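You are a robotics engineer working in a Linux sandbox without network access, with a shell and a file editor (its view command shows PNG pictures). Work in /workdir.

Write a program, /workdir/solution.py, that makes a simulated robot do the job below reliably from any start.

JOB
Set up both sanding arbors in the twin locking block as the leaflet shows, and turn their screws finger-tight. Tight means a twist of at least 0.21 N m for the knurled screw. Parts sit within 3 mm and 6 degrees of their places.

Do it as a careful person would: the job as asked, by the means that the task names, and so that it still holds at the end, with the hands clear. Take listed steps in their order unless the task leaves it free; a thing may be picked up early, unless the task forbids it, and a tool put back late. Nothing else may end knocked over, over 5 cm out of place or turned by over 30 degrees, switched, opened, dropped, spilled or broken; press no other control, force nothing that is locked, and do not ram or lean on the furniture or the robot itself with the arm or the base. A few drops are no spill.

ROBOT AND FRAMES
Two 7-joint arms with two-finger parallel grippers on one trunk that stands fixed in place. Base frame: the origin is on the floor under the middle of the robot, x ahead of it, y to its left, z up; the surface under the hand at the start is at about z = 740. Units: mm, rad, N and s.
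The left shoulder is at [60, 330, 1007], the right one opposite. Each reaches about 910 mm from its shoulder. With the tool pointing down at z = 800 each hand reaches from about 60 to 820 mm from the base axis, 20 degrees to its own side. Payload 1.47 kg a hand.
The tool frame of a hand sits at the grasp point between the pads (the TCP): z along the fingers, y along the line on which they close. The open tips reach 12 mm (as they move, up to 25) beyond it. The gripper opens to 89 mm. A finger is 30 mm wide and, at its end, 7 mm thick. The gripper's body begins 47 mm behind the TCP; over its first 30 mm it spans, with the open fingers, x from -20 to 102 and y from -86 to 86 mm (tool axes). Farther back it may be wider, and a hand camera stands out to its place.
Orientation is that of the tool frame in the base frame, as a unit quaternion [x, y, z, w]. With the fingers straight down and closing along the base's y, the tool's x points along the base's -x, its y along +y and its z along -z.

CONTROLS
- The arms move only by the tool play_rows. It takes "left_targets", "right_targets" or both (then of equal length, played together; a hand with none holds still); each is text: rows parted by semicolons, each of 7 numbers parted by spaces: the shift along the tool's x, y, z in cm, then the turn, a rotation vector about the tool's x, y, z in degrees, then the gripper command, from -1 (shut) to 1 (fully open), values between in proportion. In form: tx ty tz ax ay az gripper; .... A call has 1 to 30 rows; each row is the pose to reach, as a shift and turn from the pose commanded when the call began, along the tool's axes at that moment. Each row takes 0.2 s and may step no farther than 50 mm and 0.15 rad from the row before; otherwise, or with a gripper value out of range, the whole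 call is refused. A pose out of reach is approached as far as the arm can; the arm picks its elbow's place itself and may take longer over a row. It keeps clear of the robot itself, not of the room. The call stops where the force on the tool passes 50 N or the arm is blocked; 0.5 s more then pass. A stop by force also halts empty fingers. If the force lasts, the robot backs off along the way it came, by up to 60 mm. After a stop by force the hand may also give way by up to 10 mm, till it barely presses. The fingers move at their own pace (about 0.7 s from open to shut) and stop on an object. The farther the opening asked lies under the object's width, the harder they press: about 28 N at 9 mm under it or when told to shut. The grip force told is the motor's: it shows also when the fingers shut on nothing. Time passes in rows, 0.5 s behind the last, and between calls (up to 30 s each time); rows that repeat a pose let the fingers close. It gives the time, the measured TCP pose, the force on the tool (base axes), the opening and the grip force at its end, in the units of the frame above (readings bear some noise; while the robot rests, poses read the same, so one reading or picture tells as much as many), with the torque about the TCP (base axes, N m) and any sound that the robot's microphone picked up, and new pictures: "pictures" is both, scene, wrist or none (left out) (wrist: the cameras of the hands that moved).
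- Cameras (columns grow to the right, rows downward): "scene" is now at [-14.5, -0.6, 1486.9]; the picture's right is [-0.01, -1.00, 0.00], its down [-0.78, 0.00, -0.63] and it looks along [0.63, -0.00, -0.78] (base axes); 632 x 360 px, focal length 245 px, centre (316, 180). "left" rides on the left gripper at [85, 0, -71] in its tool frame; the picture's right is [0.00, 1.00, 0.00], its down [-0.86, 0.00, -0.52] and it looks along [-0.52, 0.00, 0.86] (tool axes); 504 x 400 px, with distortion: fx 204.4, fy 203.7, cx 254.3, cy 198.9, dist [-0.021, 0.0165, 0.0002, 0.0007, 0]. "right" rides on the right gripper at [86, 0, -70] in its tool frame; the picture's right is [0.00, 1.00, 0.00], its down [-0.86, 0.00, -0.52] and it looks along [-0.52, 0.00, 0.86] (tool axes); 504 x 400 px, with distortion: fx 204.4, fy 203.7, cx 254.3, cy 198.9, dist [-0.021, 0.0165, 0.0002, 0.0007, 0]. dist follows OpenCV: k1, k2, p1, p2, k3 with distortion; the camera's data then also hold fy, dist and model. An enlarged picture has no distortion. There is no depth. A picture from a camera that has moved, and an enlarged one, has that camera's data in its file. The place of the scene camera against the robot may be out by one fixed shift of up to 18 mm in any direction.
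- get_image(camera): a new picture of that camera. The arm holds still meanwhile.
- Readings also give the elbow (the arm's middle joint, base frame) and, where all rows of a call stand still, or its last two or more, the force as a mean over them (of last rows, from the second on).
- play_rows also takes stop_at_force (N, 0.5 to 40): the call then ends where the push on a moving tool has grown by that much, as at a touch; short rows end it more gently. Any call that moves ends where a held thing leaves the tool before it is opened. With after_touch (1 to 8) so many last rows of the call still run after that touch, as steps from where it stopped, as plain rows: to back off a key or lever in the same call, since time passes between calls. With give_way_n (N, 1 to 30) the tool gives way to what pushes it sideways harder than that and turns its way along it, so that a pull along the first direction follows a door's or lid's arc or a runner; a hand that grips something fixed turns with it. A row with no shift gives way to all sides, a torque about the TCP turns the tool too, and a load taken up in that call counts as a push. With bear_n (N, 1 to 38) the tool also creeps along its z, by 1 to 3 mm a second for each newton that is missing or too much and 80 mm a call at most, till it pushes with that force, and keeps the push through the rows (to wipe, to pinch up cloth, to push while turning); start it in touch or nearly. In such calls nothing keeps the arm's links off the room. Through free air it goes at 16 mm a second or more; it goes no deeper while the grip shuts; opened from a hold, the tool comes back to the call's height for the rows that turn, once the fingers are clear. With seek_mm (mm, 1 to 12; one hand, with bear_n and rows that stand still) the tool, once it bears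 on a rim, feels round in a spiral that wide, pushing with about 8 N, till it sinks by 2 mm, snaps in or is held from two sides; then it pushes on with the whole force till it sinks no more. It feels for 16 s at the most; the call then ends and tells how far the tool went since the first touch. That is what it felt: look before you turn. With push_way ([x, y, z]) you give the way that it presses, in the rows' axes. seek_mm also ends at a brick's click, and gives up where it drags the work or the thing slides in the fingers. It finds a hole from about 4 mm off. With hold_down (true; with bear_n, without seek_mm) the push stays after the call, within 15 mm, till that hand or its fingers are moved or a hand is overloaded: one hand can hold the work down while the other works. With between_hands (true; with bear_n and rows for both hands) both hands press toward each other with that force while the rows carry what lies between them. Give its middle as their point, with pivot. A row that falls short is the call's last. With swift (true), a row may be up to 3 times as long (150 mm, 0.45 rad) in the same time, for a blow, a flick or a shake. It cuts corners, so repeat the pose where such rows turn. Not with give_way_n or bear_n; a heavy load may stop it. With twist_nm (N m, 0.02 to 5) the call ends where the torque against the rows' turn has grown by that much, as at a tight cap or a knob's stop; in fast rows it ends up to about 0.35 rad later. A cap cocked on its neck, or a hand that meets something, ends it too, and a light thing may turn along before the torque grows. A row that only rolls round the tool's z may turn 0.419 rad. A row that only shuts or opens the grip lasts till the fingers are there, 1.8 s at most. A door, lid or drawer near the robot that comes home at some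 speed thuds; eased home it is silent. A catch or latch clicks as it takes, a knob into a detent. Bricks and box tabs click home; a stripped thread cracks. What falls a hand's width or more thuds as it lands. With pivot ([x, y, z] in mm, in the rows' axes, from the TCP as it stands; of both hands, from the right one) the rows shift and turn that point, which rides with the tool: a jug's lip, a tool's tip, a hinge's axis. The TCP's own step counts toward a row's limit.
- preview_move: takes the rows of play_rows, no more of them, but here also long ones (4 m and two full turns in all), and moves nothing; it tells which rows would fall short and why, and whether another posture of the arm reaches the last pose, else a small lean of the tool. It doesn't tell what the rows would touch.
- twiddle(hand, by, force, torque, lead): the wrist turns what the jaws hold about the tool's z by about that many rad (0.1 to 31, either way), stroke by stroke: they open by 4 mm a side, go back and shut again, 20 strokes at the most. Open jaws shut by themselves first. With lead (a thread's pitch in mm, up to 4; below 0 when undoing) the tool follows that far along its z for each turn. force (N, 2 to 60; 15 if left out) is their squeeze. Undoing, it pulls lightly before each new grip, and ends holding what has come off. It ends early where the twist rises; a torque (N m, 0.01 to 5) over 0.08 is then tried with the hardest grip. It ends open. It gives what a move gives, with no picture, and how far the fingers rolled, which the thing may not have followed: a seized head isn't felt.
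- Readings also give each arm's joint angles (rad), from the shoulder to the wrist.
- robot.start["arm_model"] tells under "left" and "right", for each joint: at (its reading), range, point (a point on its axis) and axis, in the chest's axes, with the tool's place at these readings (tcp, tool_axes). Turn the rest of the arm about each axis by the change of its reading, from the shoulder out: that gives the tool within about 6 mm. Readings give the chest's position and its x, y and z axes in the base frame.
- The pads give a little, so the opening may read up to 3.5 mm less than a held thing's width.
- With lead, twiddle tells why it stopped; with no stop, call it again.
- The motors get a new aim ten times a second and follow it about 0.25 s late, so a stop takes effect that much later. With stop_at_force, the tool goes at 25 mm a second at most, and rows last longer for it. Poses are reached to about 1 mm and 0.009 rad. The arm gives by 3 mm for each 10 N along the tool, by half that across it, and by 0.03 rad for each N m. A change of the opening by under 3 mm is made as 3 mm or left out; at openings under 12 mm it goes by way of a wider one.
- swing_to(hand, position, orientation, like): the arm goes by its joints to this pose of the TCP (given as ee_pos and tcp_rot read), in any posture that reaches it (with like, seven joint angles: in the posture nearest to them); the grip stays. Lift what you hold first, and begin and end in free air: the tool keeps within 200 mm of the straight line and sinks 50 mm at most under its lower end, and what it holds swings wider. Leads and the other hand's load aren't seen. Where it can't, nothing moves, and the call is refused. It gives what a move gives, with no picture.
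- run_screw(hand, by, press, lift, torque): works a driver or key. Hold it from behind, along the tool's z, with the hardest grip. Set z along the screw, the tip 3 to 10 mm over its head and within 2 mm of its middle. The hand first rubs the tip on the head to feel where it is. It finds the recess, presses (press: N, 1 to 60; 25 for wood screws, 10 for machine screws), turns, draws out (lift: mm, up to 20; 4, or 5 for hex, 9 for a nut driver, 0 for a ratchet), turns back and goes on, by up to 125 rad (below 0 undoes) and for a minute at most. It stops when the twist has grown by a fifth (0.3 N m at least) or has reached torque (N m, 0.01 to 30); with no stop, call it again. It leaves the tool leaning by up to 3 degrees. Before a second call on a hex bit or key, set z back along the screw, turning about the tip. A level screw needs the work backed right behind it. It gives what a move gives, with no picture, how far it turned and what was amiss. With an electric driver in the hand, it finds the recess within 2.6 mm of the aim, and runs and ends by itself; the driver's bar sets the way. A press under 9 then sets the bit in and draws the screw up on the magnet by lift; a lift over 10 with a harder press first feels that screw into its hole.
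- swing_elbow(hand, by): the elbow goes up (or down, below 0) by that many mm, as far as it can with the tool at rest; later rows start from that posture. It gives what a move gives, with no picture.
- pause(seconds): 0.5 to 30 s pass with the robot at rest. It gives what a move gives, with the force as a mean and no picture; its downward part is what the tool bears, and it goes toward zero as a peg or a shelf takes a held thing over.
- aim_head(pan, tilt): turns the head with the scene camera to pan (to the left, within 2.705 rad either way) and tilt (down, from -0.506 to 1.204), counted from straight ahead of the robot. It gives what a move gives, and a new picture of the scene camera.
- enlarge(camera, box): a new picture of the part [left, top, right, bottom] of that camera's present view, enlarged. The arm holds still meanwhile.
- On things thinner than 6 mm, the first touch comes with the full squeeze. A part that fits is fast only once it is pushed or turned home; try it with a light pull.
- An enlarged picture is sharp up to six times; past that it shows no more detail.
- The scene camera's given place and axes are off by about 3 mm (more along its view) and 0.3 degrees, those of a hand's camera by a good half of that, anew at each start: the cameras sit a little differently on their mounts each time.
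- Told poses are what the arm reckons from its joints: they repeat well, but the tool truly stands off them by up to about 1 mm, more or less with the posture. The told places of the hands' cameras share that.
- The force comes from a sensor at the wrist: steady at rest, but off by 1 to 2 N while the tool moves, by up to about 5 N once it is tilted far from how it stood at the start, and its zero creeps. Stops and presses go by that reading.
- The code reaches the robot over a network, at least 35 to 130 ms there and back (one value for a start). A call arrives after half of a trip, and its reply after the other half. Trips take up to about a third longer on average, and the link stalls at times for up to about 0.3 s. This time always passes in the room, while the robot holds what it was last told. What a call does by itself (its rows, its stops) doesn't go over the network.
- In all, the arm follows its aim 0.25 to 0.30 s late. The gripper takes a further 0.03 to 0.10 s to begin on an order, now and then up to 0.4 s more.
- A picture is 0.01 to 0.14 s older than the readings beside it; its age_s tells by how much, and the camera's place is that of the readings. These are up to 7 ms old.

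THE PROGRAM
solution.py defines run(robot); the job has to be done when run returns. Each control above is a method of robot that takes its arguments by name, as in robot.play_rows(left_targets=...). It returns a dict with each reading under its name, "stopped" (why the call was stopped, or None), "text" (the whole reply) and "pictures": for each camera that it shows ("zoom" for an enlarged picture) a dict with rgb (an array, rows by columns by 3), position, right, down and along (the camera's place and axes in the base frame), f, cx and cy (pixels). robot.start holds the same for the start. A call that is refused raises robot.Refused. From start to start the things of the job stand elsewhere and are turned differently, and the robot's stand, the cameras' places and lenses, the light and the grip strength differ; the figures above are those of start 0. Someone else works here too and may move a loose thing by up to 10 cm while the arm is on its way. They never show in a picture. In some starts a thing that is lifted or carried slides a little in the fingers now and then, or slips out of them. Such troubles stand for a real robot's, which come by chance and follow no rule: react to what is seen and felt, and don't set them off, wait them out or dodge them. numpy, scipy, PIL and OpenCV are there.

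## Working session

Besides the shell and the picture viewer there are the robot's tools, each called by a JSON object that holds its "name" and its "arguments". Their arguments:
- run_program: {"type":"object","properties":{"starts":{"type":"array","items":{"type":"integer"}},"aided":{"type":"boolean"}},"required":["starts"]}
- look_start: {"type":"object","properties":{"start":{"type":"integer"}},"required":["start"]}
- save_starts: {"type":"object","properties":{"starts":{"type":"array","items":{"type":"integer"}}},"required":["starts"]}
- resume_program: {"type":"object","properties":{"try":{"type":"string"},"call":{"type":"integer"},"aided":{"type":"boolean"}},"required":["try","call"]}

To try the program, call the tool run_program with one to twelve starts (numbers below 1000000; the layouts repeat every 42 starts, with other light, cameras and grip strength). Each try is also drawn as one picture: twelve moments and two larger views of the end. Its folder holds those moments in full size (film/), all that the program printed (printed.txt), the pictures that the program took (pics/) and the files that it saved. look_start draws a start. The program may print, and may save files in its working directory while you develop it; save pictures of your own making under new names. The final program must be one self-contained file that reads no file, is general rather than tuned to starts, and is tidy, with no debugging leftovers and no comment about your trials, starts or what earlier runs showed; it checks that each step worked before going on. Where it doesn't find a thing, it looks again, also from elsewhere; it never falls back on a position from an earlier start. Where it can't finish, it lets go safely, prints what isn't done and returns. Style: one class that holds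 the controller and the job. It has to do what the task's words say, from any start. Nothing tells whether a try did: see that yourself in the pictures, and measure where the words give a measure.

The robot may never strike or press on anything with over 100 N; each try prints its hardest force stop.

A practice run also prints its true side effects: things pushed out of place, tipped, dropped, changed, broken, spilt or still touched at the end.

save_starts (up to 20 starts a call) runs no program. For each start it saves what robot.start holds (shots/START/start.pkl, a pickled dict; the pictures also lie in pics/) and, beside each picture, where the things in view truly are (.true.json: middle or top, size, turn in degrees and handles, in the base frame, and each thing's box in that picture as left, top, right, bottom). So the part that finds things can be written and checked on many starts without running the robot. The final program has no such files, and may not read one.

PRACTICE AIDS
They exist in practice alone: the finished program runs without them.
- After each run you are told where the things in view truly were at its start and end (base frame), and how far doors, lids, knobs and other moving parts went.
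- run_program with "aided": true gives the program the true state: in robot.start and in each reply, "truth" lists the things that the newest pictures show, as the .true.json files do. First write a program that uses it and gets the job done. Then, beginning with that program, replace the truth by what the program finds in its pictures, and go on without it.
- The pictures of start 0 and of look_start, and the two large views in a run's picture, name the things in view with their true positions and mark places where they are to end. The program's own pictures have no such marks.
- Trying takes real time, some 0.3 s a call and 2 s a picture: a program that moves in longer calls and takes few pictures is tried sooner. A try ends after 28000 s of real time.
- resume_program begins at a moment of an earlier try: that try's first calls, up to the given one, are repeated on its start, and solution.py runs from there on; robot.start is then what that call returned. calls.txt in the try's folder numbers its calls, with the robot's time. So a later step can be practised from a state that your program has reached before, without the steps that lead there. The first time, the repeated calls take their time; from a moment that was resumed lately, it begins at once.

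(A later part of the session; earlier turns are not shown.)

```bash
cd /workdir; ls dev runs | head -100; wc -l dev/main.py
```

```text
dev:
base.py
build.sh
dbg.py
lg.sh
main.py
main_v1.py
main_v2.py
main_v3.py
off.py
pk.sh
probe.py
vis.py

runs:
002_start4
003_start4
004_start0
004_start1
004_start2
004_start3
004_start5
004_start6
004_start7
004_start8
005_start4
006_start4
007_start10
007_start7
007_start9
008_start4
009_start4
009_start9
010_start18
010_start4
011_start18
011_start4
012_start18
012_start4
012_start9
013_start4
014_start9
015_start9
016_start9
017_start0
017_start1
017_start10
017_start11
017_start2
017_start3
017_start5
017_start6
017_start7
017_start8
018_start0
018_start18
018_start2
018_start3
019_start10
019_start5
019_start6
020_start13
020_start16
020_start18
020_start2
020_start5
020_start9
021_start12
021_start14
021_start15
021_start17
022_start11
022_start13
022_start14
022_start16
022_start18
022_start19
022_start2
022_start7
1381 dev/main.py
```

```bash
cd /workdir; sed -n 1,480p dev/main.py
```

```text
"""Sets up the two sanding arbors in the twin locking block as the leaflet shows.

Lengths are in mm and angles in degrees unless a name says otherwise.
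"""
from contextlib import suppress
from functools import cache

import cv2
import numpy as np
from scipy.ndimage import gaussian_filter1d, maximum_filter, uniform_filter1d
from scipy.optimize import least_squares
from scipy.spatial.transform import Rotation

TABLE = 740.0
UP = np.array([0.0, 0.0, 1.0])
DOWN = np.diag([-1.0, 1.0, -1.0])
SIDE = {"left": 1.0, "right": -1.0}
OTHER = {"left": "right", "right": "left"}

# Loose parts. rims: (radius, depth under the top) of the edges that show from above.
# band: the radii between which the top has its colour.
DRUM_RIMS = ((11.15, 0), (16.75, 0))
PARTS = {
    "red drum": dict(width=56, height=20, rims=DRUM_RIMS, band=(19, 25), colour="red"),
    "blue drum": dict(width=56, height=20, rims=DRUM_RIMS, band=(19, 25), colour="blue"),
    "green drum": dict(width=56, height=18, rims=DRUM_RIMS, band=(19, 25), colour="green"),
    "bearing": dict(width=50, height=12, rims=((11.2, 0), (21.35, 0), (24.15, 0)), band=(16, 19.5), colour="orange"),
    "silver ring": dict(width=36, height=9, rims=((11.15, 0), (17.25, 0)), band=(12.7, 16), colour="steel"),
    "black ring": dict(width=36, height=15, rims=((11.15, 0), (17.85, 0), (17.85, 14.5)), band=(12.7, 16),
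                       colour="black"),
    "washer": dict(width=34, height=10, rims=((4.45, 0), (16.2, 0)), band=(7, 14), colour="yellow"),
    "upturned washer": dict(width=34, height=10, rims=((11.3, 0), (16.4, 0)), band=(12.5, 15.5), colour="yellow"),
    "screw": dict(width=28, height=17, rims=((3.1, 0), (13.75, 0), (13.75, 17)), band=(6, 11), colour="black"),
    "upturned screw": dict(width=28, height=20, grip=8),
    "lying screw": dict(width=28, height=17.6),
}
RIMMED = [kind for kind, part in PARTS.items() if "rims" in part]
# Colours as (hue, its tolerance, least saturation) in the plane of log(red/green) and log(blue/green).
HUES = {"red": (-14, 24, 0.35), "blue": (125, 35, 0.25), "green": (-135, 35, 0.25),
        "orange": (-55, 22, 0.42), "yellow": (-80, 24, 0.55), "wood": (-48, 16, 0.17)}
# The leaflet's steps 3 to 5, in their order.
RECIPE = (("A", "black ring"), ("A", "bearing"), ("B", "silver ring"), ("B", "blue drum"),
          ("A", "silver ring"), ("A", "red drum"), ("B", "silver ring"), ("B", "green drum"),
          ("A", "washer"), ("B", "washer"))

SOCKET_RIMS = ((16.3, 0), (20.75, 0))
SOCKET_Z = TABLE + 88
SOCKET_PITCH = 132.0
SPINDLE_RIMS = ((4.97, 0), (9.55, 0))
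COLLAR_RIMS = ((18.3, 59.5),)
SPINDLE_LENGTH = 59.5
ARBOR_STAND_TOP = TABLE + 181     # top of an arbor that stands in its stand
ARBOR_SEATED_TOP = TABLE + 189    # and of one that is locked in the block
SCREW_STAND_TOP = TABLE + 43      # top of a screw that stands in its stand
SCREW_LENGTH = 37.0
# The screw as cylinders: radius, and from where to where along its axis, from the middle of its head.
SCREW_SHAPE = ((13.8, 6, -6), (8.0, -6, -11), (4.0, -11, -31))
# The ways in which a screw comes to rest: the tilt of its axis, and the height of the middle of its head.
SCREW_RESTS = {"screw": (0, 31.0), "upturned screw": (180, 6.0), "lying screw": (67, 15.2)}
SCREW_STAND_HEIGHT = 26.0
THREAD_PITCH = 1.25
TIGHT_NM = 0.27                   # the job asks for 0.21; the rest allows for the wrist sensor
FIRM_NM = 0.4
SOFT_SQUEEZE = 5.0
TRAVEL_Z = TABLE + 270
MEETING = np.array([490.0, 0.0, TABLE + 360])
LEANS = (0.0, 12.0, -12.0, 24.0, -24.0)

# The arm: shoulder to wrist when stretched, and the wrist's place behind and beside the TCP.
ARM_SPAN, WRIST_BEHIND, WRIST_BESIDE = 651.0, 247.0, 76.0


class Setback(Exception):
    """A step did not work and may be tried again."""


class Missing(Setback):
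    """A thing is not where it was."""


class Slipped(Missing):
    """A thing has left the fingers."""


class GiveUp(Exception):
    """The job cannot be carried on."""


class ArborJob:
    """Controls both arms, reads their cameras and carries out the leaflet's steps."""

    def __init__(self, robot):
        self.robot = robot
        self.state = robot.start
        self.aim = {hand: self.pose(hand) for hand in SIDE}
        self.opening = {hand: 89.0 for hand in SIDE}
        self.held = {hand: None for hand in SIDE}
        self.roll_zero = {hand: self.state[hand + "_joint angles"][6] for hand in SIDE}
        self.shoulder = {hand: np.add(self.state["chest position"], self.state["arm_model"][hand]["point"][0])
                         for hand in SIDE}
        self.mount = {hand: self.read_mount(hand) for hand in SIDE}
        self.camera_error = {}
        self.table_colour = {}
        self.sockets = {}
        self.spindles = {hand: {} for hand in SIDE}
        self.stacks = {"A": [], "B": []}
        self.overviews = []
        self.things = []
        self.stands = {}
        self.to_do = []
        self.failed_grasps = []
        self.screw_heights = {}

    # ------------------------------------------------------------------ moving

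    def pose(self, hand):
        return (np.array(self.state[hand + "_ee_pos"], float),
                Rotation.from_quat(self.state[hand + "_tcp_rot"]).as_matrix())

    def place_of(self, hand):
        return self.pose(hand)[0]

    @staticmethod
    def turn(axis, degrees):
        return Rotation.from_euler(axis, degrees, degrees=True).as_matrix()

    def attitude(self, yaw, lean=0.0):
        """The tool pointing down, turned by yaw, and tipped about its closing line so that the camera rises."""
        return self.turn("z", yaw) @ DOWN @ self.turn("y", lean)

    def wrist_yaw(self, hand, place, roll=20.0):
        """The yaw at this place with the last joint rolled so far from its stop."""
        return float(np.degrees(np.arctan2(*(place - self.shoulder[hand])[1::-1]))) + SIDE[hand] * roll

    def spare_reach(self, hand, place, rot):
        """How far the arm is from being stretched in this pose."""
        out = place - self.shoulder[hand]
        beside = out - (out @ rot[:, 2]) * rot[:, 2]
        wrist = out - WRIST_BEHIND * rot[:, 2] - WRIST_BESIDE * beside / np.linalg.norm(beside)
        return ARM_SPAN - float(np.linalg.norm(wrist))

    def ceiling(self, hand, place, rot, z):
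        """The highest pose over this place, up to z, that the arm reaches."""
        while z > place[2] and self.spare_reach(hand, np.array([*place[:2], z]), rot) < 8:
            z -= 3
        return np.array([*place[:2], max(z, place[2])])

    def drawn_in(self, hand, place):
        """The place, or the nearest one toward the shoulder that the upright hand reaches."""
        place = np.array(place, float)
        while self.spare_reach(hand, place, DOWN) < 12:
            place[:2] += 0.01 * (self.shoulder[hand] - place)[:2]
        return place

    def stances(self, hand, place):
        """The leans with which the hand reaches this place, least first, each with the yaw that points it outward."""
        yaws = {lean: self.wrist_yaw(hand, place, 180 if lean > 0 else 20) for lean in LEANS}
        reached = {lean: yaw for lean, yaw in yaws.items() if self.spare_reach(hand, place, self.attitude(yaw, lean)) > 12}
        return reached or {30.0: self.wrist_yaw(hand, place, 180)}

    def yaw_of(self, hand):
        """The hand's turn about the vertical, with the full turns counted by the last joint."""
        closing = self.aim[hand][1][:, 1]
        yaw = np.degrees(np.arctan2(-closing[0], closing[1]))
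        by_joint = SIDE[hand] * np.degrees(self.state[hand + "_joint angles"][6] - self.roll_zero[hand])
        return yaw + 360 * np.round((by_joint - yaw) / 360)

    @staticmethod
    def tip_length(opening):
        """How far the finger tips reach beyond the TCP at this opening."""
        return float(np.interp(opening, (22, 36, 48, 57, 66, 89), (25.3, 24.5, 23.1, 21.7, 19.8, 12.7)))

    def play(self, hand, poses, **options):
        """Plays poses given in the base frame; returns why the call stopped, or None."""
        start, start_rot = self.aim[hand]
        grip = np.clip(self.opening[hand] / 44.5 - 1, -1, 1)
        rows = []
        for place, rot in poses:
            shift = start_rot.T @ (place - start) / 10
            twist = Rotation.from_matrix(start_rot.T @ rot).as_rotvec(degrees=True)
            rows.append(" ".join(f"{value:.4f}" for value in (*shift, *twist, grip)))
        self.state = self.robot.play_rows(**{hand + "_targets": "; ".join(rows)}, **options)
        (place, rot), (wanted, wanted_rot) = self.pose(hand), poses[-1]
        miss = Rotation.from_matrix(wanted_rot.T @ rot).as_rotvec()
        if self.state["stopped"] or np.linalg.norm(place - wanted) > 2.5 or np.linalg.norm(miss) > 0.03:
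            self.aim[hand] = place, rot
        else:
            self.aim[hand] = (wanted + 0.35 * (place - wanted),
                              wanted_rot @ Rotation.from_rotvec(0.35 * miss).as_matrix())
        self.dbg_state(hand, options)  #DBG
        if self.held[hand] and not self.holds(hand):
            self.held[hand] = None
            raise Slipped("it slipped out of the fingers")
        return self.state["stopped"]

    def line_of_poses(self, hand, place, yaw, lean, step, rot):
        start, start_rot = self.aim[hand]
        swing = 0.0 if yaw is None else yaw - self.yaw_of(hand)
        end_rot = rot if yaw is None else self.attitude(yaw, lean)
        rest = Rotation.from_matrix(start_rot.T @ self.turn("z", -swing) @ end_rot).as_rotvec()
        angle = abs(np.radians(swing)) + np.linalg.norm(rest)
        count = int(np.ceil(max(np.linalg.norm(place - start) / step, angle / 0.135, 1e-3)))
        paces = np.array([0.35, 0.7] + [1.0] * (count - 1) + [0.7, 0.35]) if count > 2 else np.ones(count)
        return [(start + share * (place - start),
                 self.turn("z", share * swing) @ start_rot @ Rotation.from_rotvec(share * rest).as_matrix())
                for share in np.cumsum(paces) / paces.sum()]

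    def glide(self, hand, place, yaw=None, lean=0.0, step=40.0, rot=None, **options):
        """Goes in a straight line, turning to a yaw and lean or to the axes rot; with neither it does not turn."""
        rot = self.aim[hand][1] if rot is None else rot
        for _ in range(5):
            poses = self.line_of_poses(hand, np.asarray(place, float), yaw, lean, step, rot)
            stopped = self.play(hand, poses if len(poses) <= 30 else poses[:24], **options)
            if stopped or len(poses) <= 30:
                break
        return stopped

    def move(self, hand, place, yaw=None, lean=0.0, step=40.0, rot=None):
        """A move through free air, which has to arrive."""
        rot = self.aim[hand][1] if rot is None else rot
        end_rot = rot if yaw is None else self.attitude(yaw, lean)
        for _ in range(3):
            stopped = self.glide(hand, place, yaw, lean, step, rot)
            if stopped and "force" in stopped:
                break
            miss = Rotation.from_matrix(end_rot.T @ self.pose(hand)[1]).magnitude()
            if miss < 0.05 and np.linalg.norm(self.place_of(hand) - place) < 3:
                return
        raise Setback(f"the {hand} hand did not get where it was sent")

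    def stay(self, hand, rows=1, **options):
        return self.play(hand, [self.aim[hand]] * rows, **options)

    def lower(self, hand, z, force, step=5.0):
        """Goes straight down to z or to a touch; returns how far above z it ended."""
        self.glide(hand, [*self.aim[hand][0][:2], z], step=step, stop_at_force=force)
        return self.place_of(hand)[2] - z

    def descend(self, hand, place, step=5.0):
        """Goes straight down to the height of a place where the hand should meet nothing."""
        if self.lower(hand, place[2], 7, step) > 2.5:
            raise Missing("the hand met something on the way down")

    def press(self, hand, force, **options):
        """Bears straight down, however the hand leans."""
        self.stay(hand, 3, bear_n=force, push_way=(self.aim[hand][1].T @ -UP).round(4).tolist(), **options)

    def swivel(self, hand, axis, degrees, **options):
        """Turns the hand about the upright axis through this point."""
        place, rot = self.aim[hand]
        turns = [self.turn("z", angle) for angle in np.linspace(0, degrees, int(abs(degrees) / 4) + 2)[1:]]
        return self.play(hand, [(axis + turn @ (place - axis), turn @ rot) for turn in turns], **options)

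    def rise(self, hand, z, step=30.0):
        goal = self.ceiling(hand, *self.aim[hand], z)
        if self.place_of(hand)[2] < goal[2] - 2:
            self.move(hand, goal, step=step)

    def travel(self, hand, place, yaw=None, lean=0.0, over=TRAVEL_Z):
        """Goes up, across and down; the other hand leaves the bench first."""
        other = OTHER[hand]
        yaw = self.wrist_yaw(hand, place) if yaw is None else yaw
        if SIDE[hand] * (place[1] - self.place_of(other)[1]) < 360 or SIDE[hand] * place[1] < 150:
            self.park(other)
        if np.linalg.norm(self.place_of(hand)[:2] - place[:2]) > 45 or abs(self.yaw_of(hand) - yaw) > 10:
            self.rise(hand, over)
            above = self.ceiling(hand, place, self.attitude(yaw, lean), over)
            if above[2] > place[2] + 2:
                self.move(hand, above, yaw, lean)
        self.move(hand, place, yaw, lean)

    def park(self, hand):
        rest = np.array([360.0, 400.0 * SIDE[hand], TRAVEL_Z + 70])
        if np.linalg.norm(self.place_of(hand) - rest) > 20:
            self.rise(hand, TRAVEL_Z)
            self.move(hand, rest, self.wrist_yaw(hand, rest))

    def is_tangled(self, hand, limit):
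        """Whether the first joint has strayed from the way that the arm points, toward its stop."""
        pointing = -SIDE[hand] * np.radians(self.wrist_yaw(hand, self.place_of(hand), 0))
        return abs(self.state[hand + "_joint angles"][0] - pointing) > limit

    def untangle(self, hand):
        """Away from the bench, swings the arm into its plain posture."""
        self.park(hand)
        place, rot = self.pose(hand)
        angles = self.state[hand + "_joint angles"]
        plain = [-SIDE[hand] * np.radians(self.wrist_yaw(hand, place, 0)), -0.4, 0.0, 2.2, 0.0, 1.4, angles[6]]
        with suppress(self.robot.Refused):
            self.state = self.robot.swing_to(hand=hand, position=place.tolist(), like=np.array(plain).tolist(),
                                             orientation=Rotation.from_matrix(rot).as_quat().tolist())
        self.aim[hand] = self.pose(hand)
        self.log("UNTANGLE", hand, angles, self.state[hand + "_joint angles"])  #DBG

    def set_fingers(self, hand, opening):
        self.held[hand] = None
        self.opening[hand] = opening
        self.stay(hand, 2)

    def grasp(self, hand, width, yaw, lean, soft=False):
        """Shuts the fingers and checks that a thing of this width is between them; a soft one is held lightly."""
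        opening = self.opening[hand]
        self.set_fingers(hand, width - SOFT_SQUEEZE if soft else 0.0)
        self.log("grasp", width, self.state[hand + "_grip_width"], self.state[hand + "_gripper_force"])  #DBG
        self.held[hand] = dict(width=width, place=self.place_of(hand), yaw=yaw, lean=lean, opening=opening)
        if not self.holds(hand) or self.state[hand + "_grip_width"] > width + 2:
            self.set_fingers(hand, opening)
            raise Missing("the fingers did not close on it")

    def holds(self, hand):
        return (self.state[hand + "_grip_width"] > 0.9 * self.held[hand]["width"] - 4
                and self.state[hand + "_gripper_force"] > 0.8)

    def put_back(self, hand):
        """Sets what the hand holds down where it was taken from."""
        origin = self.held[hand]
        try:
            self.rise(hand, TRAVEL_Z, step=10)
            above = self.ceiling(hand, origin["place"], self.attitude(origin["yaw"], origin["lean"]), TRAVEL_Z)
            self.travel(hand, above, origin["yaw"], origin["lean"])
            if self.lower(hand, origin["place"][2] - 3, 9) > 8:
                self.press(hand, 6, seek_mm=5)
        except Setback:
            self.lower(hand, TABLE + 27, 9)
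        self.set_fingers(hand, origin["opening"])

    # ----------------------------------------------------------------- cameras

    def read_mount(self, hand):
        """The hand camera's place and axes in the tool frame."""
        picture = self.robot.start["pictures"][hand]
        place, rot = self.pose(hand)
        axes = np.array([picture["right"], picture["down"], picture["along"]], float)
        return dict(place=rot.T @ (np.array(picture["position"]) - place), axes=axes @ rot,
                    f=picture["f"], cx=picture["cx"], cy=picture["cy"], size=picture["rgb"].shape[1::-1])

    def picture(self, hand, point, span):
        """An enlarged picture from a hand's camera that shows about span mm round the point."""
        mount, (place, rot) = self.mount[hand], self.pose(hand)
        ray = mount["axes"] @ (rot.T @ (np.asarray(point) - place) - mount["place"])
        middle = np.array([mount["cx"], mount["cy"]]) + mount["f"] * ray[:2] / ray[2]
        size = np.array(mount["size"], float)
        half = size / 2 * np.clip(span * mount["f"] / ray[2] / size[1], 1 / 6, 0.9)
        middle = np.clip(middle, half, size - half)
        box = [int(round(value)) for value in (*(middle - half), *(middle + half))]
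        taken = self.robot.enlarge(camera=hand, box=box)["pictures"]["zoom"]
        self.dbg_pic(hand, taken)  #DBG
        return self.make_view(hand, taken)

    def make_view(self, hand, taken):
        mount = self.mount[hand]
        axes = np.array([taken["right"], taken["down"], taken["along"]], float)
        rot = axes.T @ mount["axes"]
        error = self.camera_error.get(hand, np.zeros(6))
        rgb = np.asarray(taken["rgb"], np.float32)
        return dict(hand=hand, rgb=rgb, tone=cv2.GaussianBlur(np.log(rgb + 25), (0, 0), 0.7), rot=rot,
                    tcp=np.array(taken["position"]) - rot @ mount["place"],
                    eye=np.array(taken["position"]) + rot @ error[:3],
                    axes=axes @ Rotation.from_rotvec(rot @ error[3:]).as_matrix().T,
                    f=taken["f"], centre=np.array([taken["cx"], taken["cy"]]) - 0.5)

    @staticmethod
    def project(view, points):
        rays = (np.asarray(points) - view["eye"]) @ view["axes"].T
        return (view["centre"] + view["f"] * rays[..., :2] / np.maximum(rays[..., 2:], 1.0)).astype(np.float32)

    def sample(self, view, points, layer="tone"):
        """Picture values at a two-dimensional array of points, and which of these are in view."""
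        pixels = self.project(view, points)
        inside = ((pixels >= 2) & (pixels <= np.array(view["rgb"].shape[1::-1]) - 3)).all(-1)
        return cv2.remap(view[layer], pixels, None, cv2.INTER_LINEAR, borderMode=cv2.BORDER_REPLICATE), inside

    @staticmethod
    def pixel_size(view, point):
        return float((np.asarray(point) - view["eye"]) @ view["axes"][2] / view["f"])

    @staticmethod
    def rings_of_points(centre, radii, count=36, rot=np.eye(3)):
        angles = np.arange(count) * 2 * np.pi / count
        spokes = np.stack([np.cos(angles), np.sin(angles), np.zeros(count)], 1) @ rot.T
        return np.asarray(centre) + spokes[:, None] * np.asarray(radii, float)[:, None]

    @staticmethod
    def level_grid(half, cell):
        steps = [np.arange(-count, count + 1) * cell for count in np.ceil(np.full(2, half) / cell).astype(int)]
        return np.stack([*np.meshgrid(*steps, indexing="ij"), np.zeros((len(steps[0]), len(steps[1])))], -1)

    @staticmethod
    def at_height(view, points, z):
        """Where the lines of sight to these points pass this height."""
        rays = points - view["eye"]
        return view["eye"] + rays * (z - view["eye"][2]) / rays[..., 2:]

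    def dark_field(self, view, points):
        """1 where the picture shows black steel at these points, and 0 elsewhere."""
        colours, inside = self.sample(view, points, "rgb")
        light, red, blue = np.moveaxis(self.tints(view, cv2.GaussianBlur(colours, (0, 0), 0.7)), -1, 0)
        return (inside & ((light < -0.75) | (light < -0.2) & (np.hypot(red, blue) < 0.18))).astype(np.float32)

    def edge_field(self, view, centre, half, cell):
        """Edge directions (as doubled angles, scaled to at most 1) in a level plane."""
        grid = self.level_grid(half, cell)
        flat, inside = self.sample(view, grid + centre)
        flat = cv2.GaussianBlur(flat, (0, 0), 0.8)
        gx, gy = cv2.Sobel(flat, cv2.CV_32F, 0, 1), cv2.Sobel(flat, cv2.CV_32F, 1, 0)
        xx, yy, xy = (gx * gx).sum(-1), (gy * gy).sum(-1), (gx * gy).sum(-1)
        floor = 4 * np.median((xx + yy)[inside]) + 0.002 if inside.any() else 1.0
        scale = inside / (xx + yy + floor)
        return ((xx - yy) * scale).astype(np.float32), (2 * xy * scale).astype(np.float32), grid[..., :2]

    def match_rims(self, view, centre, reach, rims, least):
        """Places within reach of centre where level circles fit the edges: (score, place), best first."""
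        centre = np.asarray(centre, float)
        cell = max(self.pixel_size(view, centre), 0.3) if np.max(reach) < 60 else 0.8
        border = max(radius for radius, _ in rims) + 2 * cell
        total = 0.0
        for depth in {depth for _, depth in rims}:
            along, across, grid = self.edge_field(view, centre - depth * UP, np.full(2, border) + reach, cell)
            span = np.arange(-int(border / cell), int(border / cell) + 1) * cell
            x, y = np.meshgrid(span, span, indexing="ij")
            bands = [np.exp(-((np.hypot(x, y) - radius) / cell) ** 2) for radius, d in rims if d == depth]
            weight, angle = sum(band / band.sum() for band in bands) / len(rims), 2 * np.arctan2(y, x)
            total = total + (cv2.filter2D(along, -1, (weight * np.cos(angle)).astype(np.float32))
                             + cv2.filter2D(across, -1, (weight * np.sin(angle)).astype(np.float32)))
        peaks = (total == maximum_filter(total, 2 * int(4 / cell) + 1)) & (total > least)
        peaks &= (np.abs(grid) <= reach).all(-1)
        found = [(float(score), centre + [*offset, 0.0]) for score, offset in zip(total[peaks], grid[peaks])]
        return sorted(found, key=lambda match: -match[0])

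    def rim_points(self, view, centre, rot, rims, reach):
        """The strongest edge near each rim, sector by sector: rows of (x, y, z, radius, depth, weight)."""
        pixel = self.pixel_size(view, centre)
        step = pixel / 4
        margin, count = 14, int(reach / step) + 1
        offsets = np.arange(-count - margin, count + margin + 1) * step
        rows = []
        for radius, depth in rims:
            middle = centre - depth * rot[:, 2]
            values, inside = self.sample(view, self.rings_of_points(middle, radius + offsets, 240, rot))
            values = uniform_filter1d(values, 5, axis=0, mode="wrap")[::5]
            slope = np.linalg.norm(gaussian_filter1d(values, 4.0, axis=1, order=1), axis=2) * 4
            slope = slope[:, margin:-margin]
            spokes = self.rings_of_points(np.zeros(3), [1.0], 240, rot)[::5, 0]
            for spoke, profile, seen in zip(spokes, slope, inside[::5].all(1)):
                peak = int(np.argmax(profile))
                if seen and 0 < peak < 2 * count:
                    before, top, after = profile[peak - 1:peak + 2]
                    shift = peak - count + 0.5 * (before - after) / min(before - 2 * top + after, -1e-9)
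                    rows.append([*(middle + (radius + shift * step) * spoke), radius, depth, min(top / 0.05, 1.0)])
        return np.array(rows).reshape(-1, 6)

    def fit_rims(self, view, centre, rims, z_doubt=0.0, tilt_doubt=0.0, rot=np.eye(3)):
        """Refines a round thing's pose from its rims; returns its top's middle, axis and the share that fits."""
        centre = np.asarray(centre, float)
        pixel = self.pixel_size(view, centre)
        doubts = np.maximum([z_doubt, np.radians(tilt_doubt)], 1e-4)

        def pose_of(values):
            return centre + values[:3], Rotation.from_rotvec(values[3] * view["rot"][:, 1]).as_matrix() @ rot

        def gaps(values, points):
            top, frame = pose_of(values)
            middles = top - points[:, 4:5] * frame[:, 2]
            rays = points[:, :3] - view["eye"]
            lengths = (middles - view["eye"]) @ frame[:, 2] / (rays @ frame[:, 2])
            return np.linalg.norm(view["eye"] + rays * lengths[:, None] - middles, axis=1) - points[:, 3]

        def residuals(values, points, scale):
            scaled = gaps(values, points) / scale
            return np.r_[points[:, 5] * np.sign(scaled) * np.sqrt(np.log1p(scaled ** 2)), values[2:] / doubts]

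        values = np.zeros(4)
        for reach, scale in ((0.6 + 2 * pixel, 2 * pixel), (0.3 + 1.5 * pixel, pixel), (0.2 + 1.5 * pixel, pixel / 2)):
            points = self.rim_points(view, *pose_of(values), rims, reach)
            if len(points) < 12:
                return centre, rot[:, 2], 0.0
            values = least_squares(residuals, values, args=(points, scale), x_scale=[1, 1, 1, 0.05]).x
        share = points[np.abs(gaps(values, points)) < 0.1 + pixel / 2, 5].sum() / (48 * len(rims))
        top, frame = pose_of(values)
        return top, frame[:, 2], float(share)
```

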